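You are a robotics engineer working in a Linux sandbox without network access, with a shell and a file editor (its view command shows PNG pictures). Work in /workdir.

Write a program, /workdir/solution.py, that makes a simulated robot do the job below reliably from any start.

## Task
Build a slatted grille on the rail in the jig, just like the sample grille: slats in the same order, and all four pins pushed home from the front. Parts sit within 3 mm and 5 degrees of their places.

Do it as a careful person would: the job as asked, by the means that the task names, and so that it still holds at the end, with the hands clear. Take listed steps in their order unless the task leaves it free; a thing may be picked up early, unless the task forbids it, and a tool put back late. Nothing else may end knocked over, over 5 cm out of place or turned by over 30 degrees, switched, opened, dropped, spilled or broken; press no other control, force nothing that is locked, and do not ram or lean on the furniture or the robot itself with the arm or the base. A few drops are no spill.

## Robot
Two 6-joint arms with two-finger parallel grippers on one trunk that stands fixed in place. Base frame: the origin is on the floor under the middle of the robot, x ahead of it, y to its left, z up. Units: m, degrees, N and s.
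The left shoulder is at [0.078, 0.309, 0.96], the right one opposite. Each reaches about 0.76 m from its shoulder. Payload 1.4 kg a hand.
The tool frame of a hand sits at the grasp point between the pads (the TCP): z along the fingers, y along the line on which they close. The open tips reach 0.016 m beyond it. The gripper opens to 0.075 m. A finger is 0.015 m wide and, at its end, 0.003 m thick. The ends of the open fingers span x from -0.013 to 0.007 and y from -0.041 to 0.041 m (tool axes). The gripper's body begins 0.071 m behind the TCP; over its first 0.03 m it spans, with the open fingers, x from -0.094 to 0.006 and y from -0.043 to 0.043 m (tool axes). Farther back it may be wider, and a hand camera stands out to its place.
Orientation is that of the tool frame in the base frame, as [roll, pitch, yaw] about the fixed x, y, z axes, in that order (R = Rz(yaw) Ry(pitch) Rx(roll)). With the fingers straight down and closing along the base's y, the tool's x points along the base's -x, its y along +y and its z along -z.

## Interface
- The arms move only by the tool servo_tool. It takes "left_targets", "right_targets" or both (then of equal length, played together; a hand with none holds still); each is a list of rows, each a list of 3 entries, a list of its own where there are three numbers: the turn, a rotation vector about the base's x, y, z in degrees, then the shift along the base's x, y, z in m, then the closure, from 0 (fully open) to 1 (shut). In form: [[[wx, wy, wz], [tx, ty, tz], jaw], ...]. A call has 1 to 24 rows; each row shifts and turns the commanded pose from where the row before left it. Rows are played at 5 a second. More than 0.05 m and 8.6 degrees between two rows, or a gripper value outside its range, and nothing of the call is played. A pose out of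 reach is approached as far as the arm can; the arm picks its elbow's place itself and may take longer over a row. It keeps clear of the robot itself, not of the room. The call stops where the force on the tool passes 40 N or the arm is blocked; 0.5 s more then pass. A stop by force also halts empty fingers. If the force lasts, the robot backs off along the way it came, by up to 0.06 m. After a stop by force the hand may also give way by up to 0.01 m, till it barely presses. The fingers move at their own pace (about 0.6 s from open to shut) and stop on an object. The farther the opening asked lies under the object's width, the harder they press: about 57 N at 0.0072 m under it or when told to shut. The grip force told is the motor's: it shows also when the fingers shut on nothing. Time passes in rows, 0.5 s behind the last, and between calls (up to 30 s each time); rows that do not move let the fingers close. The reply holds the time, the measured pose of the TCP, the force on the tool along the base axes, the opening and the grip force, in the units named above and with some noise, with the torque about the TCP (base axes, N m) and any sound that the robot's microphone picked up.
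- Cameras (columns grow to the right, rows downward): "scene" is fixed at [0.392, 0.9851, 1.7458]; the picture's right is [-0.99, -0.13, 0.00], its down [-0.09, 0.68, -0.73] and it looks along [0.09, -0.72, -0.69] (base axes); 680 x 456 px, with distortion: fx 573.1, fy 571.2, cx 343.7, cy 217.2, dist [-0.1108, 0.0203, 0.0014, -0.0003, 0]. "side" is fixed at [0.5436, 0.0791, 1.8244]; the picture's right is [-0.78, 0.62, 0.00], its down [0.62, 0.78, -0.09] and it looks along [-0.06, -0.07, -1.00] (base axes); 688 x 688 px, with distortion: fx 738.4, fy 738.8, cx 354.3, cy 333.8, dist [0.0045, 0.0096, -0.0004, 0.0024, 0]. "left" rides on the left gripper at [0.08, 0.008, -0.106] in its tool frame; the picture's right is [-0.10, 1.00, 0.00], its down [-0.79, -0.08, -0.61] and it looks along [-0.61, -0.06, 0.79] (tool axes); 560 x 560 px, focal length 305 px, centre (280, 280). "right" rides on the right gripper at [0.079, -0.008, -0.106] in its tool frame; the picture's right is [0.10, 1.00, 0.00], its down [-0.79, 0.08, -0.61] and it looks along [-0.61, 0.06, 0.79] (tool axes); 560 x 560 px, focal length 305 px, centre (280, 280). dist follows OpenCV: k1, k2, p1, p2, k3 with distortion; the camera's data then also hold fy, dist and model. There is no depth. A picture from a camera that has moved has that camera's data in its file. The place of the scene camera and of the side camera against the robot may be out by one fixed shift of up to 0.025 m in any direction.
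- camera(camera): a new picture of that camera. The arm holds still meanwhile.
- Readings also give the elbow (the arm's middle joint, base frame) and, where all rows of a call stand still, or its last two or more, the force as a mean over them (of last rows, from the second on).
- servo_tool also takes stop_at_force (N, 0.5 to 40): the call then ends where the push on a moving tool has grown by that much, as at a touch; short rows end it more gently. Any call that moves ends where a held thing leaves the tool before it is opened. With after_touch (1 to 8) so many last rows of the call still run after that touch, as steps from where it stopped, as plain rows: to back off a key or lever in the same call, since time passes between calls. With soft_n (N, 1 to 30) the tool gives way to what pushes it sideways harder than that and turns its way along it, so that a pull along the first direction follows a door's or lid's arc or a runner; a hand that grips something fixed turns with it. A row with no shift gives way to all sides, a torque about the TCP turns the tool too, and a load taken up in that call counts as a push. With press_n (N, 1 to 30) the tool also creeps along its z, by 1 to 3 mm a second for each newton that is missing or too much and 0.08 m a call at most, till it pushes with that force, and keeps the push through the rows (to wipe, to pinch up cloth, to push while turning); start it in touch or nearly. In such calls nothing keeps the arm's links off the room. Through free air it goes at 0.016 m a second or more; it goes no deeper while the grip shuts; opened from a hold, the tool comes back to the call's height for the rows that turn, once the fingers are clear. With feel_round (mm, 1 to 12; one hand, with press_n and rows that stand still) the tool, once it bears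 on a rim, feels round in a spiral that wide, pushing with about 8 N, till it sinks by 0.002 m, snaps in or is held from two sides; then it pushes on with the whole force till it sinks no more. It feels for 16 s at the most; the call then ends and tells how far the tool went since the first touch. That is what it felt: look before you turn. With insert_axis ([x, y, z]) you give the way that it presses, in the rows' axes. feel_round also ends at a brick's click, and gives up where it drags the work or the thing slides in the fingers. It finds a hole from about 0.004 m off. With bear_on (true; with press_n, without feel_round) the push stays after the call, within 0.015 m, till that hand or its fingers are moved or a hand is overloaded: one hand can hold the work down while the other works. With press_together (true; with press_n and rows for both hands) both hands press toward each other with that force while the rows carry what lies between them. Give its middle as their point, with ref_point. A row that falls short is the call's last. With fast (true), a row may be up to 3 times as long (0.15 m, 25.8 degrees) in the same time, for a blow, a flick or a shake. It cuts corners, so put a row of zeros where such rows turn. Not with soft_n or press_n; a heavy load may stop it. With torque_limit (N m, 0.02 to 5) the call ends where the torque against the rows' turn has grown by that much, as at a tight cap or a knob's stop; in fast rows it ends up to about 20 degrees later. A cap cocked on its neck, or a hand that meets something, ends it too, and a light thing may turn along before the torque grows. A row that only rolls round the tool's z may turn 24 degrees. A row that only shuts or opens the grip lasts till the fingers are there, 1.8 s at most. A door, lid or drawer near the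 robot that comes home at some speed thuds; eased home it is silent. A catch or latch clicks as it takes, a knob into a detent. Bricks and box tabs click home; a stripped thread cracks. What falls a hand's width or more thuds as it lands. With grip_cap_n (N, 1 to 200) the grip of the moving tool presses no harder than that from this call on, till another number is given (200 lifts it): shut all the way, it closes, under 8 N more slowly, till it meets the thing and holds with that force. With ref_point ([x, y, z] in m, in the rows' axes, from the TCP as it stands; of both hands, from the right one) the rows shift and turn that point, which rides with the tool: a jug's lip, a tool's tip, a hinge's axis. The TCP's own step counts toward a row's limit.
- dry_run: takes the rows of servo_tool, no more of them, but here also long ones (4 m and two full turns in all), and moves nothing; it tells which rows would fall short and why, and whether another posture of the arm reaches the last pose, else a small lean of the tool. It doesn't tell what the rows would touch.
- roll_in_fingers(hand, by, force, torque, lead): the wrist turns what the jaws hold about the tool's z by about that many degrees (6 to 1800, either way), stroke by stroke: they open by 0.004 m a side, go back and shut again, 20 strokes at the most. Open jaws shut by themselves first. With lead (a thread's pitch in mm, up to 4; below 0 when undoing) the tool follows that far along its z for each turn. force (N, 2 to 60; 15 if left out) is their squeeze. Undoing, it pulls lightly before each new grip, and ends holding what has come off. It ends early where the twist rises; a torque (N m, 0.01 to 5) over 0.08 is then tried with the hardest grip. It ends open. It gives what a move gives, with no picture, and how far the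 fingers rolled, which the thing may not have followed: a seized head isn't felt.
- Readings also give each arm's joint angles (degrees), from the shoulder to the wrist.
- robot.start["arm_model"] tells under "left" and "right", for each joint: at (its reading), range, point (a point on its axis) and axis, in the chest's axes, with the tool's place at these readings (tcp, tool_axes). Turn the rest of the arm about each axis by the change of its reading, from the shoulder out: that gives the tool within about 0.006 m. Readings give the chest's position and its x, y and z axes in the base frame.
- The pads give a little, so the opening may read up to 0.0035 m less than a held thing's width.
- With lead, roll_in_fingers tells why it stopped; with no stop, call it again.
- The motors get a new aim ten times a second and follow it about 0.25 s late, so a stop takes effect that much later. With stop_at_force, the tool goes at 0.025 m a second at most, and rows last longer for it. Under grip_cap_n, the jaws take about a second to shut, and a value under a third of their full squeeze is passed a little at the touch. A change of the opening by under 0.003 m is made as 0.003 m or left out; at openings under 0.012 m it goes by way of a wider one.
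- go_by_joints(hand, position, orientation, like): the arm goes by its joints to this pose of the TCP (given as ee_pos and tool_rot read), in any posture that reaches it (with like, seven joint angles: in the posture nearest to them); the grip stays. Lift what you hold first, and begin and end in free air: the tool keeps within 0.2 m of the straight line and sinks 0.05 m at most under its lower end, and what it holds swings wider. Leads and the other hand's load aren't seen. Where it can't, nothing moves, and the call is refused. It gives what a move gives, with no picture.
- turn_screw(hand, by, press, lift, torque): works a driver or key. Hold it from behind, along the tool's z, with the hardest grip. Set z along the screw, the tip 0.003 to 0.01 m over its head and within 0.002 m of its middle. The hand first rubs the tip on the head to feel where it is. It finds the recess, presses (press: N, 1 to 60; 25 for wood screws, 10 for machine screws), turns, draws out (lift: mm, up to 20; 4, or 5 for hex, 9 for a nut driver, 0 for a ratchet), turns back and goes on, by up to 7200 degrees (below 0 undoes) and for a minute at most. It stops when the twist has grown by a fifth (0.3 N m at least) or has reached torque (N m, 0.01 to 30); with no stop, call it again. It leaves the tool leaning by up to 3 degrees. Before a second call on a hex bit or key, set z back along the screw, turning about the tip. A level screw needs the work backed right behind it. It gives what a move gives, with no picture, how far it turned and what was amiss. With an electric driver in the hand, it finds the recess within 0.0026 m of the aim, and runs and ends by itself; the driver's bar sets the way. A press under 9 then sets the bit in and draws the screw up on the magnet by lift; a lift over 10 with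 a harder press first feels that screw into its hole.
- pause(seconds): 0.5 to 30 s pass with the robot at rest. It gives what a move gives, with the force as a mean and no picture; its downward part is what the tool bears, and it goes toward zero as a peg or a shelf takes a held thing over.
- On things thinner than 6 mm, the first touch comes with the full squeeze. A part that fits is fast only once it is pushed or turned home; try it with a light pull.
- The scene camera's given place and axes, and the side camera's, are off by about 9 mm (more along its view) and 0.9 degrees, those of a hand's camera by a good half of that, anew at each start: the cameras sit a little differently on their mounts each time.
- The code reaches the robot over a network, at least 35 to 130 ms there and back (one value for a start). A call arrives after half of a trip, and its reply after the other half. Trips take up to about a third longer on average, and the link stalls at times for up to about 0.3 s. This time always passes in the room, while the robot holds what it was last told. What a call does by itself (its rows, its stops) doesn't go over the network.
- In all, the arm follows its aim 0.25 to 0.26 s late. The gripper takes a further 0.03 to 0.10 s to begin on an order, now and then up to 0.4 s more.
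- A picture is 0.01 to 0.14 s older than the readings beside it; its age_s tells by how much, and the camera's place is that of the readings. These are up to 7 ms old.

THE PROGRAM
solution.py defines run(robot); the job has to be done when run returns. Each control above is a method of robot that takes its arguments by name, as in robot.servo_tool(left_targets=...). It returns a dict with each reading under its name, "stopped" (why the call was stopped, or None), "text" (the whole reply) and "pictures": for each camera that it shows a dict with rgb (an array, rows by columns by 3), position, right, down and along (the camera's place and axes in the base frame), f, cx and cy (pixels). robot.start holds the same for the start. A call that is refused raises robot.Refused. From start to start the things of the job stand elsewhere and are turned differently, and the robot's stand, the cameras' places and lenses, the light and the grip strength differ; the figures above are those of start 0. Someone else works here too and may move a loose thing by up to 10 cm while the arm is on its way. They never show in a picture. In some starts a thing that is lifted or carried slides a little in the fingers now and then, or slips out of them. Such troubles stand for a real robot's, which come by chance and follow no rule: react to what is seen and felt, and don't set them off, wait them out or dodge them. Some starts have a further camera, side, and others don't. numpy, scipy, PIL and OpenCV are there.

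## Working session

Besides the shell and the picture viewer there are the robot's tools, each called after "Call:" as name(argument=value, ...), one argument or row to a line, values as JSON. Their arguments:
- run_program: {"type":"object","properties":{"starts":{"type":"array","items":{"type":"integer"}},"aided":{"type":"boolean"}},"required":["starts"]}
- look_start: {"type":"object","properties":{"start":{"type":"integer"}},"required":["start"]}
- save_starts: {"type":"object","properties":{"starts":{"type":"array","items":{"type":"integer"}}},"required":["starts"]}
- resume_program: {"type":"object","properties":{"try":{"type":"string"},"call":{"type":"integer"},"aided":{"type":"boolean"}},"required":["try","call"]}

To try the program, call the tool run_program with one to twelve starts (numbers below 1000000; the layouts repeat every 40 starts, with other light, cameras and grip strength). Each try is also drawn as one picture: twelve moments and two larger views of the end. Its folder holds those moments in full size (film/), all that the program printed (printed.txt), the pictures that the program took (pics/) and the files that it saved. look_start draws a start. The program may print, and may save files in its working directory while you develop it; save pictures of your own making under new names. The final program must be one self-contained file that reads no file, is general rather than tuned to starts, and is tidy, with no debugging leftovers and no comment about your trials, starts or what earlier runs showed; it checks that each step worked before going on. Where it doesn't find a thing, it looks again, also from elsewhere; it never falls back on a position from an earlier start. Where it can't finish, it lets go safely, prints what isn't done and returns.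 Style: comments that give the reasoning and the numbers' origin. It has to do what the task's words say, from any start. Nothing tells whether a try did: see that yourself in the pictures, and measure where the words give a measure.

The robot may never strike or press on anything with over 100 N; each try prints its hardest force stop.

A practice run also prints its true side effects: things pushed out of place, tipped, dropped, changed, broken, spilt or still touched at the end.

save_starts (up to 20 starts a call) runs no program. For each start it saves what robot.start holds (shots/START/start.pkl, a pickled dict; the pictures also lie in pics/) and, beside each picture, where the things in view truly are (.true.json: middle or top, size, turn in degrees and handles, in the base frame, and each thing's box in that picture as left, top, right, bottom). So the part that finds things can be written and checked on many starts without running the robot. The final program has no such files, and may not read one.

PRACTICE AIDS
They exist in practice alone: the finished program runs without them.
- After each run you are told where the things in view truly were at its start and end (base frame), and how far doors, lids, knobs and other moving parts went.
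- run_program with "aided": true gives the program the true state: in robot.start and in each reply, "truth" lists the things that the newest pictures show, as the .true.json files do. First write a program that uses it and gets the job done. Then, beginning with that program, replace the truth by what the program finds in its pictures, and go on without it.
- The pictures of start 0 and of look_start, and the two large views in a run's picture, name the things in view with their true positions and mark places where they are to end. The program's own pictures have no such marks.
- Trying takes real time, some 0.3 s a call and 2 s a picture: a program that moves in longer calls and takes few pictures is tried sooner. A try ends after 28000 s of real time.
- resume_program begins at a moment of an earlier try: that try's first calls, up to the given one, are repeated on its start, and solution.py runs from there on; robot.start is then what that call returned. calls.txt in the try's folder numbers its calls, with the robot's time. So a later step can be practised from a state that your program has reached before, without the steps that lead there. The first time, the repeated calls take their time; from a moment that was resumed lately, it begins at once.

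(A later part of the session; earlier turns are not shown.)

Call:
run_program(
  starts=[5,28,2],
  aided=true,
)

```text
start 5: the program ran to its end; ended at 109 s after 53 calls; force stops 0; side effects: none; picture: runs/011_start5/film.png
truly, at the start (base frame, m): grille stile middle [0.393, 0.049, 0.749], turned 1.0 degrees; grille stile middle [0.489, 0.045, 0.749], turned -16.0 degrees; white slat middle [0.405, -0.25, 0.754], turned -90.0 degrees; beech slat middle [0.405, 0.29, 0.758], turned -90.0 degrees; walnut slat middle [0.557, -0.25, 0.754], turned -90.0 degrees; beech slat middle [0.443, 0.29, 0.758], turned -90.0 degrees; white slat middle [0.443, -0.25, 0.754], turned -90.0 degrees; beech slat middle [0.481, 0.29, 0.758], turned -90.0 degrees; white slat middle [0.481, -0.25, 0.754], turned -90.0 degrees; beech slat middle [0.519, 0.29, 0.758], turned -90.0 degrees; walnut slat middle [0.595, -0.25, 0.754], turned -90.0 degrees; beech slat middle [0.557, 0.29, 0.758], turned -90.0 degrees; white slat middle [0.519, -0.25, 0.754], turned -90.0 degrees; top grille rail middle [0.785, -0.133, 0.756], turned 87.0 degrees; walnut pin middle [0.67, 0.357, 0.757], turned -90.0 degrees; walnut pin middle [0.67, 0.312, 0.757], turned -90.0 degrees
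truly, at the end (base frame, m): grille stile middle [0.393, 0.049, 0.749], turned 1.0 degrees; grille stile middle [0.489, 0.045, 0.749], turned -16.0 degrees; white slat middle [0.405, -0.25, 0.754], turned -90.0 degrees; beech slat middle [0.405, 0.29, 0.758], turned -90.0 degrees; walnut slat middle [0.557, -0.25, 0.754], turned -90.0 degrees; beech slat middle [0.443, 0.29, 0.758], turned -90.0 degrees; white slat middle [0.443, -0.25, 0.754], turned -90.0 degrees; beech slat middle [0.481, 0.29, 0.758], turned -90.0 degrees; white slat middle [0.481, -0.25, 0.754], turned -90.0 degrees; beech slat middle [0.519, 0.29, 0.758], turned -90.0 degrees; walnut slat middle [0.595, -0.25, 0.754], turned -90.0 degrees; beech slat middle [0.557, 0.29, 0.758], turned -90.0 degrees; white slat middle [0.519, -0.25, 0.754], turned -90.0 degrees; top grille rail middle [0.785, -0.133, 0.756], turned 87.0 degrees; walnut pin middle [0.67, 0.357, 0.757], turned -90.0 degrees; walnut pin middle [0.67, 0.312, 0.757], turned -90.0 degrees
solution.py:931: RuntimeWarning: divide by zero encountered in divide
  zone = edges.owner, np.digitize(edges.local[:, 1] / half[edges.owner], (-0.93, 0.93))
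wbnbwbwbnbw (array([-6.8, -2.4]), []) [array([ -95., -270.]), array([-95., 270.]), array([ 75., 270.])] [array([1., 0., 0.]), array([ 1., -0.,  0.]), array([0., 0., 1.])]

start 28: the program ran to its end; ended at 92 s after 46 calls; force stops 0; side effects: none; picture: runs/011_start28/film.png
truly, at the start (base frame, m): grille stile middle [0.409, 0.054, 0.749], turned 7.0 degrees; grille stile middle [0.519, 0.081, 0.749], turned -2.0 degrees; white slat middle [0.405, -0.2, 0.754], turned -90.0 degrees; beech slat middle [0.376, 0.347, 0.743], turned -90.0 degrees; walnut slat middle [0.557, -0.2, 0.754], turned -90.0 degrees; beech slat middle [0.443, 0.34, 0.758], turned -90.0 degrees; white slat middle [0.443, -0.2, 0.754], turned -90.0 degrees; beech slat middle [0.481, 0.34, 0.758], turned -90.0 degrees; white slat middle [0.481, -0.2, 0.754], turned -90.0 degrees; beech slat middle [0.519, 0.34, 0.758], turned -90.0 degrees; walnut slat middle [0.595, -0.2, 0.754], turned -90.0 degrees; beech slat middle [0.557, 0.34, 0.758], turned -90.0 degrees; white slat middle [0.519, -0.2, 0.754], turned -90.0 degrees; top grille rail middle [0.725, -0.175, 0.756], turned -103.0 degrees; walnut pin middle [0.67, 0.408, 0.757], turned -90.0 degrees; walnut pin middle [0.67, 0.363, 0.757], turned -90.0 degrees
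truly, at the end (base frame, m): grille stile middle [0.409, 0.054, 0.749], turned 7.0 degrees; grille stile middle [0.519, 0.081, 0.749], turned -2.0 degrees; white slat middle [0.405, -0.2, 0.754], turned -90.0 degrees; beech slat middle [0.376, 0.347, 0.743], turned -90.0 degrees; walnut slat middle [0.557, -0.2, 0.754], turned -90.0 degrees; beech slat middle [0.443, 0.34, 0.758], turned -90.0 degrees; white slat middle [0.443, -0.2, 0.754], turned -90.0 degrees; beech slat middle [0.481, 0.34, 0.758], turned -90.0 degrees; white slat middle [0.481, -0.2, 0.754], turned -90.0 degrees; beech slat middle [0.519, 0.34, 0.758], turned -90.0 degrees; walnut slat middle [0.595, -0.2, 0.754], turned -90.0 degrees; beech slat middle [0.557, 0.34, 0.758], turned -90.0 degrees; white slat middle [0.519, -0.2, 0.754], turned -90.0 degrees; top grille rail middle [0.725, -0.175, 0.756], turned -103.0 degrees; walnut pin middle [0.67, 0.408, 0.757], turned -90.0 degrees; walnut pin middle [0.67, 0.363, 0.757], turned -90.0 degrees
solution.py:931: RuntimeWarning: divide by zero encountered in divide
  zone = edges.owner, np.digitize(edges.local[:, 1] / half[edges.owner], (-0.93, 0.93))
wbnbwbwbnbw (array([-7.8, 11.6]), [('white slat', array([ 7., -2.])), ('beech slat', array([-7., -3.])), ('walnut slat', array([ 6., -6.])), ('beech slat', array([-7., -1.])), ('white slat', array([ 7., -1.])), ('beech slat', array([-7., -0.])), ('white slat', array([ 7., -0.])), ('beech slat', array([-7.,  1.])), ('walnut slat', array([7., 3.])), ('beech slat', array([-7.,  2.])), ('white slat', array([7., 1.])), ('top grille rail', array([6., 5.])), ('walnut pin', array([-9.,  5.])), ('walnut pin', array([-7.,  4.]))]) [array([ -95., -270.]), array([-95., 270.]), array([ 75., 270.])] [array([ 1.,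 -0.,  0.]), array([1., 0., 0.]), array([-0.,  0.,  1.])]

start 2: the program ran to its end; ended at 103 s after 55 calls; force stops 0; side effects: none; picture: runs/011_start2/film.png
truly, at the start (base frame, m): grille stile middle [0.251, -0.079, 0.749], turned 10.0 degrees; grille stile middle [0.363, -0.015, 0.749], turned 6.0 degrees; white slat middle [0.255, -0.3, 0.754], turned -90.0 degrees; beech slat middle [0.255, 0.24, 0.758], turned -90.0 degrees; walnut slat middle [0.407, -0.3, 0.754], turned -90.0 degrees; beech slat middle [0.293, 0.24, 0.758], turned -90.0 degrees; white slat middle [0.293, -0.3, 0.754], turned -90.0 degrees; beech slat middle [0.331, 0.24, 0.758], turned -90.0 degrees; white slat middle [0.331, -0.3, 0.754], turned -90.0 degrees; beech slat middle [0.369, 0.24, 0.758], turned -90.0 degrees; walnut slat middle [0.445, -0.3, 0.754], turned -90.0 degrees; beech slat middle [0.407, 0.24, 0.758], turned -90.0 degrees; white slat middle [0.369, -0.3, 0.754], turned -90.0 degrees; top grille rail middle [0.629, -0.283, 0.756], turned -58.0 degrees; walnut pin middle [0.52, 0.307, 0.757], turned -90.0 degrees; walnut pin middle [0.52, 0.262, 0.757], turned -90.0 degrees
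truly, at the end (base frame, m): grille stile middle [0.251, -0.079, 0.749], turned 10.0 degrees; grille stile middle [0.363, -0.015, 0.749], turned 6.0 degrees; white slat middle [0.255, -0.3, 0.754], turned -90.0 degrees; beech slat middle [0.255, 0.24, 0.758], turned -90.0 degrees; walnut slat middle [0.407, -0.3, 0.754], turned -90.0 degrees; beech slat middle [0.293, 0.24, 0.758], turned -90.0 degrees; white slat middle [0.293, -0.3, 0.754], turned -90.0 degrees; beech slat middle [0.331, 0.24, 0.758], turned -90.0 degrees; white slat middle [0.331, -0.3, 0.754], turned -90.0 degrees; beech slat middle [0.369, 0.24, 0.758], turned -90.0 degrees; walnut slat middle [0.445, -0.3, 0.754], turned -90.0 degrees; beech slat middle [0.407, 0.24, 0.758], turned -90.0 degrees; white slat middle [0.369, -0.3, 0.754], turned -90.0 degrees; top grille rail middle [0.629, -0.283, 0.756], turned -58.0 degrees; walnut pin middle [0.52, 0.307, 0.757], turned -90.0 degrees; walnut pin middle [0.52, 0.262, 0.757], turned -90.0 degrees
solution.py:931: RuntimeWarning: divide by zero encountered in divide
  zone = edges.owner, np.digitize(edges.local[:, 1] / half[edges.owner], (-0.93, 0.93))
wbnbwbwbnbw (array([-2.1, -7.4]), [('grille stile', array([-11.,   4.])), ('grille stile', array([-9., -0.])), ('white slat', array([18.,  3.])), ('walnut slat', array([19., -4.])), ('white slat', array([18.,  1.])), ('white slat', array([18.,  0.])), ('walnut slat', array([-19.,  -4.])), ('white slat', array([-20.,   0.])), ('top grille rail', array([-19., -10.])), ('walnut pin', array([ 3., -6.]))]) [array([-95., 270.]), array([ -95., -270.]), array([ 75., 270.])] [array([1., 0., 0.]), array([1., 0., 0.]), array([-0.,  0.,  1.])]
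```

```bash
cd /workdir && wc -l src/*.py dev/*.py exp/*.py && ls runs
```

```text
    14 src/00_head.py
    90 src/10_geom.py
    97 src/20_shape.py
   110 src/25_parts.py
   224 src/30_arm.py
   206 src/40_vision.py
   212 src/50_belief.py
   159 src/55_find.py
    97 src/60_space.py
   192 src/70_cell.py
   170 src/75_survey.py
    26 dev/ba0.py
    54 dev/ba1.py
    59 dev/ba2.py
    59 dev/ba3.py
     6 dev/cls.py
     8 dev/ctl.py
    62 dev/dbg.py
    41 dev/dims.py
     7 dev/ed.py
    55 dev/fit1.py
    10 dev/g1.py
    27 dev/g2.py
    48 dev/kin.py
    18 dev/kinerr.py
    28 dev/kinfit.py
    10 dev/lay.py
    25 dev/lib.py
    17 dev/mont.py
     7 dev/ov.py
    10 dev/rect.py
     7 dev/rp1.py
    18 dev/summ.py
    20 dev/t1.py
    79 exp/base.py
    21 exp/e2.py
    21 exp/e3.py
     6 exp/s1.py
  2320 total
003_start2
004_start2
005_start17
005_start2
005_start25
006_start17
007_start17
008_start2
009_start17
009_start28
009_start5
010_start28
010_start5
011_start2
011_start28
011_start5
```

```bash
cd /workdir && cat src/00_head.py src/10_geom.py src/20_shape.py src/25_parts.py
```

```text
"""Builds the slatted grille on the rail in the jig."""
import itertools
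import math

import cv2
import numpy as np
from scipy.linalg import block_diag
from scipy.spatial import ConvexHull
from scipy.spatial.transform import Rotation

MM = 0.001
DEG = np.pi / 180
X, Y, Z = np.eye(3)
BENCH = 0.74  # height of the bench top; the arms' calibration takes up a centimetre or two


# ----------------------------------------------------------------------------
# Poses: 4 x 4 matrices. A twist is (shift, rotation vector) in the pose's own axes.
# ----------------------------------------------------------------------------

def norm(v):
    return float(np.sqrt(np.dot(v, v)))


def unit(v):
    v = np.asarray(v, float)
    return v / np.maximum(np.linalg.norm(v, axis=-1, keepdims=True), 1e-12)


def skew(v):
    return np.array([[0, -v[2], v[1]], [v[2], 0, -v[0]], [-v[1], v[0], 0]])


def rot(vector):
    return cv2.Rodrigues(np.array(vector, float))[0]


def rotvec(matrix):
    sine = np.array([matrix[2, 1] - matrix[1, 2], matrix[0, 2] - matrix[2, 0],
                     matrix[1, 0] - matrix[0, 1]]) / 2
    if np.trace(matrix) > 2.999:  # OpenCV rounds very small turns to zero
        return sine
    return cv2.Rodrigues(np.ascontiguousarray(matrix))[0].ravel()


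def pose(position=(0, 0, 0), rotation=None):
    T = np.eye(4)
    T[:3, 3] = position
    if rotation is not None:
        T[:3, :3] = rotation
    return T


def poses(positions, vectors):
    """Many poses at once, from positions and rotation vectors."""
    positions, vectors = np.broadcast_arrays(positions, vectors)
    T = np.tile(np.eye(4), (len(positions), 1, 1))
    T[:, :3, 3], T[:, :3, :3] = positions, Rotation.from_rotvec(np.array(vectors)).as_matrix()
    return T


def spin(axis, degrees):
    return pose(rotation=rot(axis * degrees * DEG))


def from_axes(position, axes):
    """A pose from three axes that were rounded for printing."""
    return pose(position, Rotation.from_matrix(np.transpose(axes)).as_matrix())


def inv(T):
    return pose(-T[:3, 3] @ T[:3, :3], T[:3, :3].T)


def at(T, points):
    """Points given in the frame T, in the frame that T is given in."""
    return np.asarray(points, float) @ T[:3, :3].T + T[:3, 3]


def nudged(T, twist):
    return T @ pose(twist[:3], rot(twist[3:]))


def twist_between(A, B):
    D = inv(A) @ B
    return np.r_[D[:3, 3], rotvec(D[:3, :3])]


def adjoint(T):
    """Takes a twist in the axes of T to the frame that T is given in."""
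    A = np.zeros((6, 6))
    A[:3, :3] = A[3:, 3:] = T[:3, :3]
    A[:3, 3:] = skew(T[:3, 3]) @ T[:3, :3]
    return A


def shifted(T, shift):
    return pose(shift) @ T


def turned(T, vector, about=None):
    """T turned by a rotation vector (outer axes) about a point, by default its own origin."""
    about = T[:3, 3] if about is None else np.asarray(about, float)
    return pose(about, rot(vector)) @ pose(-about) @ T


# ----------------------------------------------------------------------------
# Shapes: convex solids, which hide and collide, and the edges that a camera sees
# ----------------------------------------------------------------------------

ANY, BEECH, PINE, WHITE, WALNUT, BLUE, HOLE, ROBOT = range(8)


class Solid:
    """A convex solid: its corners, its face planes, and probes along its edges."""

    SPACING = 4 * MM  # less than the thinnest part, so that nothing slips between two probes

    def __init__(self, corners, material):
        self.corners, self.material = corners, material
        self.planes = np.unique(ConvexHull(corners).equations.round(7), axis=0)
        on = np.abs(corners @ self.planes[:, :3].T + self.planes[:, 3]) < 1e-6
        self.probes = np.vstack([
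            np.linspace(corners[i], corners[j], int(norm(corners[i] - corners[j]) / self.SPACING) + 2)
            for i, j in itertools.combinations(range(len(corners)), 2) if (on[i] & on[j]).sum() > 1])

    def distance(self, points, T):
        """The least distance (erring low, negative inside) of points in the frame T."""
        planes = self.planes @ T
        return (planes[:, :3] @ points.T + planes[:, 3:]).max(0).min()


class Shape:
    """Built in millimetres, kept in metres."""

    STEP = 1.5 * MM  # edge samples: about 3 px apart at a hand camera's working distance

    def __init__(self):
        self.solids, self.screws = [], []
        self.lines = []  # (start, end, two face normals, rounding, material, inner material)

    def hull(self, corners, material):
        self.solids.append(Solid(np.array(list(corners), float) * MM, material))
        return self

    def line(self, a, b, n1, n2, material, rounding=0.0, inner=-1):
        self.lines.append(np.r_[np.multiply(a, MM), np.multiply(b, MM), n1, n2, rounding * MM,
                                material, inner])

    def prism(self, outline, z, material, rounding):
        """An anticlockwise outline in x and y, drawn out along z."""
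        low, high = (np.c_[outline, np.full(len(outline), h)] for h in z)
        side = unit(np.cross(np.roll(low, -1, 0) - low, Z))
        for i in range(len(low)):
            j = (i + 1) % len(low)
            self.line(low[i], low[j], side[i], -Z, material, rounding)
            self.line(high[i], high[j], side[i], Z, material, rounding)
            self.line(low[i], high[i], side[i], side[i - 1], material, rounding * (len(low) == 4))
        return self.hull(np.r_[low, high], material)

    def box(self, x, y, z, material, rounding=0.0):
        (x0, x1), (y0, y1), z = (sorted(v) if np.ndim(v) else (-v, v) for v in (x, y, z))
        return self.prism([(x0, y0), (x1, y0), (x1, y1), (x0, y1)], z, material, rounding)

    def bulk(self, x, y, z, material):
        """A box whose edges are not looked for."""
        return self.hull(itertools.product(*(v if np.ndim(v) else (-v, v) for v in (x, y, z))), material)

    def rod(self, radius, z, material, rounding=0.0):
        return self.prism(ring(radius, 16), z, material, rounding)

    def patch(self, centre, u, v, outline, material, inner):
        """A hole or screw head in the face whose normal is u x v."""
        points = np.asarray(centre, float) + np.asarray(outline) @ np.array([u, v])
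        face = np.cross(u, v)
        for a, b in zip(points, np.roll(points, -1, 0)):
            self.line(a, b, face, unit(np.cross(face, b - a)), material, 0, inner)
        return self

    def done(self):
        self.lines = np.array(self.lines).reshape(-1, 15)
        length = np.linalg.norm(self.lines[:, 3:6] - self.lines[:, :3], axis=1)
        count = np.maximum(1, (length / self.STEP).astype(int))
        self.line_of = np.repeat(np.arange(len(count)), count)
        self.rank = np.arange(count.sum()) - np.repeat(np.cumsum(count) - count, count)
        self.part = (self.rank + 0.5) / count[self.line_of]
        self.rank -= count[self.line_of] // 2
        ends = self.lines[self.line_of]
        self.points = ends[:, :3] + self.part[:, None] * (ends[:, 3:6] - ends[:, :3])
        self.corners = np.vstack([solid.corners for solid in self.solids])
        return self


def ring(radius, sides):
    """A polygon whose sides' middles lie on the circle."""
    angle = np.arange(sides) * 2 * np.pi / sides
    return radius / np.cos(np.pi / sides) * np.c_[np.cos(angle), np.sin(angle)]


def oblong(u, v):
    return np.array([(-u, -v), (u, -v), (u, v), (-u, v)])


# ----------------------------------------------------------------------------
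# The things of the job. Sizes (mm) were measured by fitting these shapes to pictures.
# Fixtures have their origin on the bench, x away from the robot. Slats, stiles and
# the rail have theirs in the middle: x through the grille, y along them.
# ----------------------------------------------------------------------------

RAIL_TOP = 80     # top of the bottom rail over the bench, in the jig and in the sample
SHOULDER = 89.5   # half a stile's length without its tenons
TENON = 22        # a tenon's length
JOINT_Y = 89      # mortises and pin holes, from a rail's middle
HOLE_DEPTH = 11   # pin holes, from a rail's mortised face
STILE_Y = 87      # a stile's middle, from the grille's
SLAT_WIDTH = {BEECH: 20, WHITE: 13, WALNUT: 13}
SLAT_COUNT = {BEECH: 5, WHITE: 4, WALNUT: 2}
SLOTS = range(-95, 96, 38)            # a rack's slots along its x, their floor 8 mm up
SOCKETS = (-67.5, -22.5, 22.5, 67.5)  # the pin block's holes along its y


def add_rail(shape, back, face):
    """A rail between the heights of its plain back and its mortised face."""
    out = np.sign(face - back)
    shape.box(9, 100, (back, face), BEECH, 0.1)
    for end in (JOINT_Y, -JOINT_Y):
        shape.patch((0, end, face), X, out * Y, oblong(4.15, 7.1), BEECH, HOLE)
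        for side in (1, -1):
            shape.patch((9 * side, end, face - out * HOLE_DEPTH), side * Y, Z, ring(2.9, 10), BEECH, HOLE)
    return shape


def add_screws(shape, places):
    for place in places:
        shape.patch(place, X, Y, ring(3.5, 8), PINE, BLUE).screws.append(np.multiply(place, MM))
    return shape


def jig_shape():
    shape = add_rail(Shape(), 40, RAIL_TOP).box(40, 125, (0, 40), PINE, 0.8)
    for side in (1, -1):
        shape.box(14, (side * 100.5, side * 122), (40, 140), PINE, 0.8)
        shape.box((side * 9.5, side * 30), 70, (40, 68), PINE, 0.8)
    return add_screws(shape, itertools.product((28, -28), (112, -112), [40])).done()


def rack_shape(veiled):
    """Until the parts are surveyed, a veil over each seat hides what a part there would hide."""
    shape = Shape().box(112, 60, (0, 8), PINE, 0.8)
    walls = [-112] + [slot + half for slot in SLOTS for half in (-3.5, 3.5)] + [112]
    for ridge in zip(walls[::2], walls[1::2]):
        shape.box(ridge, 60, (8, 12), PINE, 0.8)
    for slot in SLOTS if veiled else ():
        shape.bulk((slot - 2, slot + 2), 81, (12, 26), ROBOT)
    return add_screws(shape, [(-106, 54, 12), (106, -54, 12)]).done()


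def block_shape():
    return add_screws(Shape().box(18, 90, (0, 16), PINE, 0.8), [(-12, 84, 16), (12, -84, 16)]).done()


def sample_shape():
    low, high = RAIL_TOP, RAIL_TOP + 2 * SHOULDER
    shape = Shape().box(39.5, 110, (0, 39.5), PINE, 0.8).bulk(3, 80, (low, high), ANY)
    shape.box(9, 100, (40, low), BEECH).box(9, 100, (high, high + 32), BEECH)
    return shape.box(9, (74, 100), (low, high), BEECH).box(9, (-74, -100), (low, high), BEECH).done()


def stile_shape():
    """The groove is on the side of +z."""
    shape = Shape().box(9, SHOULDER, (-13, 5), BEECH, 0.1)
    for end in (1, -1):
        shape.box((end * 3.9, end * 9), SHOULDER, (5, 13), BEECH, 0.1)
        shape.box(3.85, (end * SHOULDER, end * (SHOULDER + TENON)), (-9, 5), PINE, 0.8)
        for side in (1, -1):
            shape.patch((3.85 * side, end * (SHOULDER + HOLE_DEPTH), STILE_Y - JOINT_Y), side * Y, Z,
                        ring(3.3, 10), PINE, HOLE)
    return shape.done()


def pin_shape():
    """The origin is under the head, and the shaft points along -z."""
    return Shape().rod(6.5, (0, 9), WALNUT, 1.5).rod(3, (-17, 0), WALNUT).done()


class Kind:
    """A sort of thing: its shape, the turns that leave it the same, the ways it can lie, and
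    a rough shape by which to spot it."""

    def __init__(self, name, shape, same, rests, rough=None):
        self.name, self.shape, self.same = name, shape, np.array(same)
        self.rests = [shifted(T, -Z * at(T, shape.corners)[:, 2].min()) for T in rests]
        self.rough = rough.done() if rough else shape


UPRIGHT, FLAT, UPSIDE_DOWN = spin(Y, 0), spin(Y, 90), spin(Y, 180)
END_FOR_END = [UPRIGHT, spin(Z, 180)]
JIG = Kind("jig", jig_shape(), END_FOR_END, [UPRIGHT],
           Shape().box(9, 100, (64, RAIL_TOP), BEECH).box(40, 125, (0, 40), PINE))
RACK = Kind("rack", rack_shape(veiled=True), END_FOR_END, [UPRIGHT], Shape().box(112, 60, (0, 12), PINE))
BARE_RACK = rack_shape(veiled=False)
BLOCK = Kind("pin block", block_shape(), END_FOR_END, [UPRIGHT])
SAMPLE = Kind("sample grille", sample_shape(), END_FOR_END, [UPRIGHT],
              Shape().box(39.5, 110, (0, 40), PINE).box(9, 100, (40, 291), BEECH))
STILE = Kind("stile", stile_shape(), END_FOR_END, [FLAT, UPRIGHT], Shape().box(9, SHOULDER, 13, BEECH))
RAIL = Kind("top rail", add_rail(Shape(), 16, -16).done(), END_FOR_END, [UPRIGHT, FLAT])
# A fallen pin leans on its head's rim and its tip: 3.5 mm down over 17 mm is 11 degrees.
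PIN = Kind("pin", pin_shape(), [spin(Z, a) for a in range(0, 360, 15)], [spin(Y, 79), UPSIDE_DOWN])
SLATS = {material: Kind(name + " slat", Shape().box(3, 81, SLAT_WIDTH[material] / 2, material, 0.85).done(),
                        END_FOR_END + [spin(X, 180), UPSIDE_DOWN], [FLAT, UPRIGHT])
         for material, name in ((BEECH, "beech"), (WHITE, "white"), (WALNUT, "walnut"))}
```

```bash
cd /workdir && cat src/30_arm.py src/40_vision.py
```

```text
# ----------------------------------------------------------------------------
# The arms: their shapes, their kinematics, and how they differ from their readings
# ----------------------------------------------------------------------------

def finger_shape(side):
    """A finger in the tool frame of the shut hand: a wedge with its flat back to the camera.
    The outline of that back, (y, z) below, was triangulated from open and shut pictures."""
    outline = [(1.3, 8.9), (6.1, -19.3), (22.9, -59.1), (23.1, -67.2)]
    far = [-3.5, -32, -88, -96]
    shape = Shape()
    for (y0, z0), (y1, z1), x0, x1 in zip(outline, outline[1:], far, far[1:]):
        shape.hull([(x, side * w, z) for y, z, back in ((y0, z0, x0), (y1, z1, x1))
                    for x in (8, back) for w in (0, y)], ROBOT)
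        if z1 > -60:
            shape.line((8, side * y0, z0), (8, side * y1, z1), X, side * Y, ROBOT)
    return shape.bulk((8, -96), (-side * 38, side * 24), (-66, -78), ROBOT).done()


def palm_shape():
    """The gripper's plate and motors, and the camera on its rod, in the tool frame."""
    shape = Shape().bulk((8, -96), 48, (-72, -98), ROBOT)
    return shape.hull([(x - 44, y, z) for x, y in ring(33, 8) for z in (-98, -200)], ROBOT).done()


FINGERS = {side: finger_shape(side) for side in (1, -1)}
PALM = palm_shape()
LENS = Shape().bulk((64, 106), 26, (-94, -138), ROBOT).bulk((-20, 70), 14, (-106, -126), ROBOT).done()
WRIST = Shape().bulk((-35, 40), 44, 38, ROBOT).bulk((10, 108), 35, (25, 85), ROBOT).done()
LIMB = Shape().hull([(x, y, z) for y, z in ring(46, 8) for x in (-45, 285)], ROBOT).done()
FULL_OPENING = 75 * MM


def chain(root, lengths, q):
    """The six link frames. Each link runs along its x; all angles zero is stretched out ahead.
    The joints turn about z (shoulder), three times y, z (wrist) and x (roll)."""
    frames, T = [], root
    for axis, length, angle in zip("zyyyzx", (0, *lengths, 0), q):
        c, s = math.cos(angle), math.sin(angle)
        if axis == "y":
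            step = [[c, 0, s, length], [0, 1, 0, 0], [-s, 0, c, 0], [0, 0, 0, 1]]
        elif axis == "z":
            step = [[c, -s, 0, length], [s, c, 0, 0], [0, 0, 1, 0], [0, 0, 0, 1]]
        else:
            step = [[1, 0, 0, length], [0, c, -s, 0], [0, s, c, 0], [0, 0, 0, 1]]
        T = T @ np.array(step)
        frames.append(T)
    return frames


def unchain(root, lengths, last):
    """The angles that put the last link at the given pose(s). Within the joints' ranges there
    is one answer; out of reach, the elbow comes out straight."""
    T = inv(root) @ last
    x, y, z = np.moveaxis(T[..., :3, 3], -1, 0)
    swing = np.arctan2(y, x)
    c, s = np.cos(swing)[..., None], np.sin(swing)[..., None]
    ahead, aside = c * T[..., 0, :3] + s * T[..., 1, :3], c * T[..., 1, :3] - s * T[..., 0, :3]
    pitch = np.arctan2(-T[..., 2, 0], ahead[..., 0])
    offset, upper, fore, wrist = lengths
    out, down = np.hypot(x, y) - offset - wrist * np.cos(pitch), -z - wrist * np.sin(pitch)
    elbow = np.arccos(np.clip((out ** 2 + down ** 2 - upper ** 2 - fore ** 2) / (2 * upper * fore), -1, 1))
    lift = np.arctan2(down, out) - np.arctan2(fore * np.sin(elbow), upper + fore * np.cos(elbow))
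    return np.stack([swing, lift, elbow, pitch - lift - elbow, np.arcsin(np.clip(aside[..., 0], -1, 1)),
                     np.arctan2(-aside[..., 2], aside[..., 1])], -1)


class Arm:
    """Joint angles q are always those of the readings; poses are the true ones unless they are
    called read. The difference is a table of errors, which the pictures keep improving."""

    OFFSET, SAG, SINE, COSINE, WANDER, PLAY, ROOT, MOUNT, LENGTH = range(9)
    # What to expect of each row before the first picture, from calibrations of these arms.
    SPREAD = np.array([
        np.array([1.5, 1.5, 1.5, 3, 3, 3]) * DEG,       # each joint's zero
        np.array([0, .2, .2, .5, .5, 0]) * DEG,         # its give per N m of gravity
        np.full(6, 0.4 * DEG), np.full(6, 0.4 * DEG),   # its error once round
        np.array([.03, .03, .03, .05, .05, .05]) * DEG,  # what is left, changing with the posture
        np.array([.08, .02, .02, .04, .06, .06]) * DEG,  # backlash, changing with any move
        np.r_[[8 * MM] * 3, [0.8 * DEG] * 3],           # where the arm is bolted on
        np.r_[4 * MM, 4 * MM, 7 * MM, [0.45 * DEG] * 3],  # the camera on its mount
        np.array([1, 1.5, 1.5, 1, 0, 0.3]) * MM])       # the links' lengths; last, the opening
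    EASY = np.array([0, -50, 80, 20, 0, 0]) * DEG       # the middle of the working postures
    LEVERS = np.array([0.6, 0.6, 0.45, 0.25, 0.2, 0.13])  # most that the hand moves per radian, m

    def __init__(self, name, start, belief):
        self.name, self.side = name, 1 if name == "left" else -1
        model = start["arm_model"][name]
        used = np.any(model["axis"], axis=1)
        axes, points = np.array(model["axis"])[used], np.add(model["point"], start["chest position"])[used]
        tool = from_axes(np.add(model["tcp"], start["chest position"]), model["tool_axes"])
        wrist = points[4] + axes[4] * np.dot(points[5] - points[4], axes[4])
        self.root = pose([*points[0, :2], points[1, 2]])
        self.lengths = np.linalg.norm(np.diff([self.root[:3, 3], *points[1:4], wrist], axis=0), axis=1)
        self.flange = spin(Y, 90) @ pose(-at(inv(tool), wrist))
        self.q = self.angles(tool)
        signs = np.sign(np.sum(self.axes(chain(self.root, self.lengths, self.q)) * axes, 1))
        travel = (np.array(model["range"]) - np.array(model["at"])[:, None])[used] * DEG
        self.low, self.high = np.sort(self.q[:, None] + signs[:, None] * travel).T
        self.low[2] = 0  # the elbow is never bent backward
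        self.parked = np.array([self.side * 15, -115, 95, 75, 0, 0]) * DEG  # drawn back, high and aside
        self.command = self.read_pose(start)
        self.mount = inv(self.command) @ camera_pose(start["pictures"][name])
        self.width = self.opening = start[name + "_gripper_width"]
        self.held = None
        self.state = np.zeros_like(self.SPREAD)
        self.belief = belief
        self.index = belief.add(self, self.SPREAD.ravel()).reshape(self.SPREAD.shape)

    def read_pose(self, reply):
        turn = Rotation.from_euler("xyz", reply[self.name + "_tool_rot"], degrees=True)
        return pose(reply[self.name + "_ee_pos"], turn.as_matrix())

    def angles(self, read):
        return unchain(self.root, self.lengths, read @ inv(self.flange))

    def as_read(self, q):
        return chain(self.root, self.lengths, q)[-1] @ self.flange

    @staticmethod
    def axes(frames):
        return np.array([T[:3, column] for T, column in zip(frames, (2, 1, 1, 1, 2, 0))])

    def factors(self, q):
        """What each row of joint errors is multiplied by. The gravity torques are those of
        links of 1.2 and 1 kg and a wrist and hand of 1.5 kg; only their proportions matter."""
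        _, lift, elbow, bend, yaw, _ = np.moveaxis(q, -1, 0)
        pitch = lift + elbow + bend
        factors = np.ones(q.shape[:-1] + (6, 6))
        torque = factors[..., self.SAG, :]
        torque[..., 4] = -0.66 * np.sin(pitch) * np.sin(yaw)
        torque[..., 3] = np.cos(pitch) * (0.95 + 0.66 * np.cos(yaw))
        torque[..., 2] = torque[..., 3] + 5.1 * np.cos(lift + elbow)
        torque[..., 1] = torque[..., 2] + 8.2 * np.cos(lift)
        factors[..., self.SINE, :] = np.sin(q - self.EASY)
        factors[..., self.COSINE, :] = np.cos(q - self.EASY) - 1
        return factors

    def error(self, q):
        return np.sum(self.factors(q) * self.state[:6], -2)

    def build(self):
        return nudged(self.root, self.state[self.ROOT]), self.lengths + self.state[self.LENGTH, :4]

    def frames(self, q):
        return chain(*self.build(), q + self.error(q))

    def place(self, q=None):
        """The tool's true pose."""
        return self.frames(self.q if q is None else q)[-1] @ self.flange

    def solve(self, tool):
        """The angles for true pose(s) of the tool; see room() for whether they can be reached."""
        q = true = unchain(*self.build(), tool @ inv(self.flange))
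        for _ in range(3):
            q = true - self.error(q)
        return q

    def room(self, q):
        """The least angle left to a joint's end, by the readings or in truth."""
        true = q + self.error(q)
        return np.minimum(np.minimum(q, true) - self.low, self.high - np.maximum(q, true)).min(-1)

    def lens(self):
        """The camera's true pose in the tool frame."""
        return nudged(self.mount, self.state[self.MOUNT])

    def derivative(self, size):
        """The tool's twist by each unknown of the belief."""
        frames = self.frames(self.q)
        back = inv(frames[-1] @ self.flange)
        frames = [back @ T for T in frames]
        axes = self.axes(frames)
        joints = np.c_[np.cross([T[:3, 3] for T in frames], axes), axes].T
        own = np.zeros((6,) + self.state.shape)
        own[:, :6] = joints[:, None] * self.factors(self.q)
        own[:, self.ROOT] = adjoint(back @ self.build()[0])
        own[:3, self.LENGTH, :4] = np.transpose([T[:3, 0] for T in frames[:4]])
        full = np.zeros((6, size))
        full[:, self.index] = own
        return full

    corrected = staticmethod(np.add)

    def take(self, reply):
        self.moved_to(self.read_pose(reply))
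        self.width, self.force = reply[self.name + "_gripper_width"], np.array(reply[self.name + "_wrist_force"])
        self.state[-1, -1] = 0  # each reading of the opening has its own noise
        self.belief.loosen(self.index[-1, -1:], self.SPREAD[-1, -1] ** 2, keep=0)

    def moved_to(self, read):
        """Takes a new reading. What the error table doesn't model fades with the way gone."""
        q = self.angles(read)
        way = np.abs(q - self.q).max()
        for row, reach in ((self.WANDER, 40 * DEG), (self.PLAY, 1.5 * DEG)):
            keep = np.exp(-way / reach)
            self.state[row] *= keep
            self.belief.loosen(self.index[row], np.diag((1 - keep ** 2) * self.SPREAD[row] ** 2), keep)
        self.q = q

    def shapes(self, q, width):
        """From the fingers back to the upper arm."""
        frames = self.frames(q)
        return hand_shapes(frames[-1] @ self.flange, width) \
            + [(WRIST, frames[3]), (LIMB, frames[2]), (LIMB, frames[1])]

    def clearance(self, space, q, enough, width=None):
        """The arm's least gap to a space and to its own upper arm. Without a width for the
        fingers, the hand is taken as it is, with what it holds."""
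        *shapes, (_, upper) = self.shapes(q, self.width if width is None else width)
        tool = shapes[2][1]
        if width is None and self.held:
            shapes.append((self.held.shape, tool @ self.held.state))
        return space.clearance(shapes, min(enough, LIMB.solids[0].distance(LENS.corners, inv(upper) @ tool)))


def hand_shapes(tool, width):
    return [(FINGERS[side], tool @ pose(Y * side * width / 2)) for side in (1, -1)] \
        + [(PALM, tool), (LENS, tool)]


def camera_pose(data):
    return from_axes(data["position"], [data["right"], data["down"], data["along"]])


# ----------------------------------------------------------------------------
# Pictures: where a shape's edges should be, and where the picture has them
# ----------------------------------------------------------------------------

def ramp(value, zero, one):
    return np.clip((value - zero) / (one - zero), 0, 1)


class Pinhole:
    f, centre = 1.0, np.zeros(2)

    def project(self, points):
        return points[..., :2] / np.maximum(points[..., 2:], 1e-4) * self.f + self.centre

    def rays(self, pixels):
        return np.c_[(pixels - self.centre) / self.f, np.ones(len(pixels))]


class Picture(Pinhole):
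    """A hand camera's picture, with how well each pixel suits each material."""

    def __init__(self, data):
        self.f = data["f"]
        self.centre = np.array([data["cx"], data["cy"]]) - 0.5  # pixel centres at whole numbers
        raw = np.asarray(data["rgb"], np.float32)
        self.size = np.array(raw.shape[1::-1])
        self.rgb = cv2.GaussianBlur(raw, (0, 0), 0.6)
        self.soft = cv2.GaussianBlur(raw, (0, 0), 1.0)
        self.suits = self.classify(self.soft)

    @staticmethod
    def classify(rgb):
        """Ratios of the channels hardly change with the light. In the plane of log(R/G) and
        log(G/B), beech and walnut lie at about 35 degrees and the fixtures' pine at 65."""
        light = rgb.max(-1)
        some = rgb[::6, ::6].reshape(-1, 3) + 4
        tint = some / some[:, 1:2]
        greys = tint[np.argsort(np.ptp(tint, axis=1))[:len(tint) // 2]]  # hand, bench and floor
        rgb = rgb / np.median(greys, 0)
        r, g, b = np.moveaxis(np.log(rgb + 4), -1, 0)
        hue = np.degrees(np.arctan2(g - b, r - g))
        chroma = np.hypot(g - b, r - g)
        # Bright faces go pale, and at last white.
        wood = np.max([ramp(chroma, 0.18, 0.33), ramp(rgb[..., 0] - rgb[..., 2], 22, 42),
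                       ramp(light, 225, 250) * ramp(r - b, 0.02, 0.1)], 0)
        red = wood * ramp(hue, 0, 15) * ramp(hue, 56, 46)
        around = cv2.medianBlur(light.astype(np.uint8), 51) + 1.0
        suits = np.ones((8,) + hue.shape, np.float32)
        suits[BEECH] = np.maximum(red, wood * ramp(light, 245, 254)) * ramp(light, 25, 60)
        suits[PINE] = wood * ramp(hue, 44, 54) * ramp(hue, 105, 90)
        suits[WHITE] = ramp(chroma, 0.3, 0.17) * ramp(rgb[..., 0] - rgb[..., 2], 42, 22) \
            * (ramp(light, 45, 90) + ramp(light / around, 1.05, 1.35)) / 2
        suits[WALNUT] = ramp(r - b, 0.08, 0.3) * ramp(hue, 60, 48) * ramp(light, 240, 170)
        suits[BLUE] = ramp(b - r, 0.0, 0.25)
        suits[ROBOT] = ramp(chroma, 0.45, 0.25)
        return suits

    def holds(self, pixels, margin=0):
        return np.all((pixels >= margin) & (pixels <= self.size - 1 - margin), axis=-1)

    def suit(self, material, pixels):
        u, v = np.moveaxis(np.clip(np.rint(pixels), 0, self.size - 1).astype(int), -1, 0)
        return self.suits[material, v, u]


def cast(picture, scene, pixels):
    """Depth, material, face normal and number of the nearest shape behind each pixel.
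    The scene is a list of (shape, pose in the camera's frame)."""
    rays = picture.rays(pixels)
    depth = np.full(len(rays), np.inf)
    material, owner = np.zeros(len(rays), int), np.full(len(rays), -1)
    normal = np.zeros((len(rays), 3))
    u, v = pixels.T

    def within(points, among):
        if points[:, 2].max() < 0.01:
            return among[:0]
        if points[:, 2].min() < 0.01:
            return among
        seen = picture.project(points)
        (u0, v0), (u1, v1) = seen.min(0), seen.max(0)
        return among[(u[among] >= u0) & (u[among] <= u1) & (v[among] >= v0) & (v[among] <= v1)]

    for number, (shape, T) in enumerate(scene):
        near = within(at(T, shape.corners), np.arange(len(rays)))
        for solid in shape.solids if len(near) else ():
            i = within(at(T, solid.corners), near)
            if not len(i):
                continue
            faces = solid.planes[:, :3] @ T[:3, :3].T
            slope = rays[i] @ faces.T
            reach = (faces @ T[:3, 3] - solid.planes[:, 3]) / np.where(slope == 0, 1e-12, slope)
            enter = np.where(slope < 0, reach, -np.inf)
            face, first = enter.argmax(1), enter.max(1)
            hit = (first < np.where(slope >= 0, reach, np.inf).min(1)) & (first > 0) & (first < depth[i])
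            i = i[hit]
            depth[i], normal[i] = first[hit], faces[face[hit]]
            material[i], owner[i] = solid.material, number
    return depth, material, normal, owner


class Edges:
    """Samples along those edges of a scene that the camera should see."""

    SPACING = 4.0  # px between samples, about the width of the strip that each one averages
    PEAKS = 4      # colour steps kept for each sample

    def __init__(self, picture, scene, wanted):
        self.picture = picture
        parts = [self.sample(number, *scene[number]) for number in wanted]
        (self.owner, self.index, self.line, self.local, place, self.pixel, self.across, lines,
         inward) = map(np.concatenate, zip(*parts))
        own, inner = lines[:, 13].astype(int), lines[:, 14].astype(int)
        offsets = (0, -1.5, 1.5, -4, 4)
        depth, stuff, normal, _ = (a.reshape((5, -1) + a.shape[1:]) for a in cast(
            picture, scene, np.vstack([self.pixel + k * self.across for k in offsets])))
        open_view = depth[0] > place[:, 2] - 2 * MM
        beside_robot = ((stuff == ROBOT) & (depth < place[:, 2])).any(0) & (own != ROBOT)
        self.sides = stuff[1:3].T.copy()
        patch = inner >= 0
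        self.sides[patch] = np.where(inward[:, None], np.c_[own, inner], np.c_[inner, own])[patch]
        self.crease = self.sides[:, 0] == self.sides[:, 1]
        flush = self.crease & (np.sum(normal[1] * normal[2], 1) > 0.8)
        self.keep(open_view & ~flush & ~beside_robot & (self.sides == own[:, None]).any(1))

    def keep(self, mask):
        for name, value in vars(self).items():
            if isinstance(value, np.ndarray):
                setattr(self, name, value[mask])

    def sample(self, number, shape, T):
        picture, eye = self.picture, inv(T)[:3, 3]
        place = at(T, shape.points)
        i = np.flatnonzero((place[:, 2] > 0.03) & picture.holds(picture.project(place), 3))
        lines = shape.lines[shape.line_of[i]]
        way = unit(lines[:, 3:6] - lines[:, :3])
        along = picture.project(place[i] + way @ T[:3, :3].T * shape.STEP) - picture.project(place[i])
        stride = np.clip(np.rint(self.SPACING / (np.linalg.norm(along, axis=1) + 1e-6)), 1, 999)
        sight = unit(eye - shape.points[i])
        face1, face2 = np.sum(sight * lines[:, 6:9], 1), np.sum(sight * lines[:, 9:12], 1)
        facing = np.where(lines[:, 14] >= 0, face1 > 0.3, np.maximum(face1, face2) > 0)
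        use = facing & (shape.rank[i] % stride == 0)
        i, lines, way, along, sight, face1, face2 = (
            a[use] for a in (i, lines, way, along, sight, face1, face2))
        # A rounded edge shows a little inside the sharp corner: as an outline where the line
        # of sight grazes the rounding, as a crease at the rounding's middle.
        corner = lines[:, 6:9] + lines[:, 9:12]
        graze = unit(np.cross(sight, way))
        graze *= np.sign(np.sum(graze * corner, 1))[:, None]
        outline = (np.minimum(face1, face2) < 0)[:, None]
        local = shape.points[i] + lines[:, 12:13] * (np.where(outline, graze, unit(corner)) - corner)
        place = at(T, local)
        pixel = picture.project(place)
        across = unit(along[:, ::-1] * (1, -1))
        inward = np.sum((picture.project(at(T, local + MM * lines[:, 9:12])) - pixel) * across, 1) > 0
        return (np.full(len(i), number), i, number * 1000 + shape.line_of[i], local, place, pixel,
                across, lines, inward)

    def search(self, reach):
        """Finds the colour steps within reach (px) across each sample. Sets their distances
        from the sample and how much each looks like the edge that is looked for (0 to 1)."""
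        picture = self.picture
        reach = np.broadcast_to(reach, len(self.pixel))
        half = int(np.ceil(reach.max(initial=1))) + 3
        steps = np.arange(-half, half + 0.1, 0.5)
        spots = self.pixel[:, None] + steps[:, None] * self.across[:, None]
        if not len(spots):
            self.found = self.merit = np.zeros((0, self.PEAKS))
            return self
        along = (self.across[:, ::-1] * (1, -1))[:, None]
        strip = np.mean([cv2.remap(picture.rgb, (spots + k * along).astype(np.float32), None,
                                   cv2.INTER_LINEAR, borderMode=cv2.BORDER_REPLICATE)
                         for k in (-1.2, 0, 1.2)], 0)
        change = np.linalg.norm(np.roll(strip, -2, 1) - np.roll(strip, 2, 1), axis=2)
        before, after = np.roll(change, 1, 1), np.roll(change, -1, 1)
        contrast = change / (np.linalg.norm(strip, axis=2) + 40)
        suit = (0.2 + 0.8 * picture.suit(self.sides[:, :1], np.roll(spots, 4, 1))) \
            * (0.2 + 0.8 * picture.suit(self.sides[:, 1:], np.roll(spots, -4, 1)))
        peak = (change > before) & (change >= after) & (np.abs(steps) <= reach[:, None])
        merit = peak * picture.holds(spots, 2) * suit * np.sqrt(ramp(contrast, 0.035, 0.3))
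        best = np.argsort(-merit, 1)[:, :self.PEAKS]
        middle = steps + 0.25 * (after - before) / np.maximum(2 * change - before - after, 1e-6)
        self.found, self.merit = (np.take_along_axis(a, best, 1) for a in (middle, merit))
        return self

    def moved(self, scene):
        """How far each sample has moved across its edge with the scene's present poses (px),
        and the derivative of that by a twist of the camera."""
        place = np.empty_like(self.local)
        for number in np.unique(self.owner):
            mine = self.owner == number
            place[mine] = at(scene[number][1], self.local[mine])
        offset = np.sum((self.picture.project(place) - self.pixel) * self.across, 1)
        depth = np.maximum(place[:, 2:], 0.01)
        pull = np.c_[self.across, -np.sum(self.across * place[:, :2] / depth, 1)] * self.picture.f / depth
        return offset, -np.c_[pull, np.cross(place, pull)]

    def match(self, offset, spread):
        """Each sample's distance to its likeliest colour step, and the trust in that pairing."""
        gap = self.found - offset[:, None]
        odds = self.merit * np.exp(-0.5 * (gap / np.reshape(spread, (-1, 1))) ** 2)
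        best = odds.argmax(1)[:, None]
        gap, top = (np.take_along_axis(a, best, 1)[:, 0] for a in (gap, odds))
        return gap, top / (odds.sum(1) + 0.15)
```

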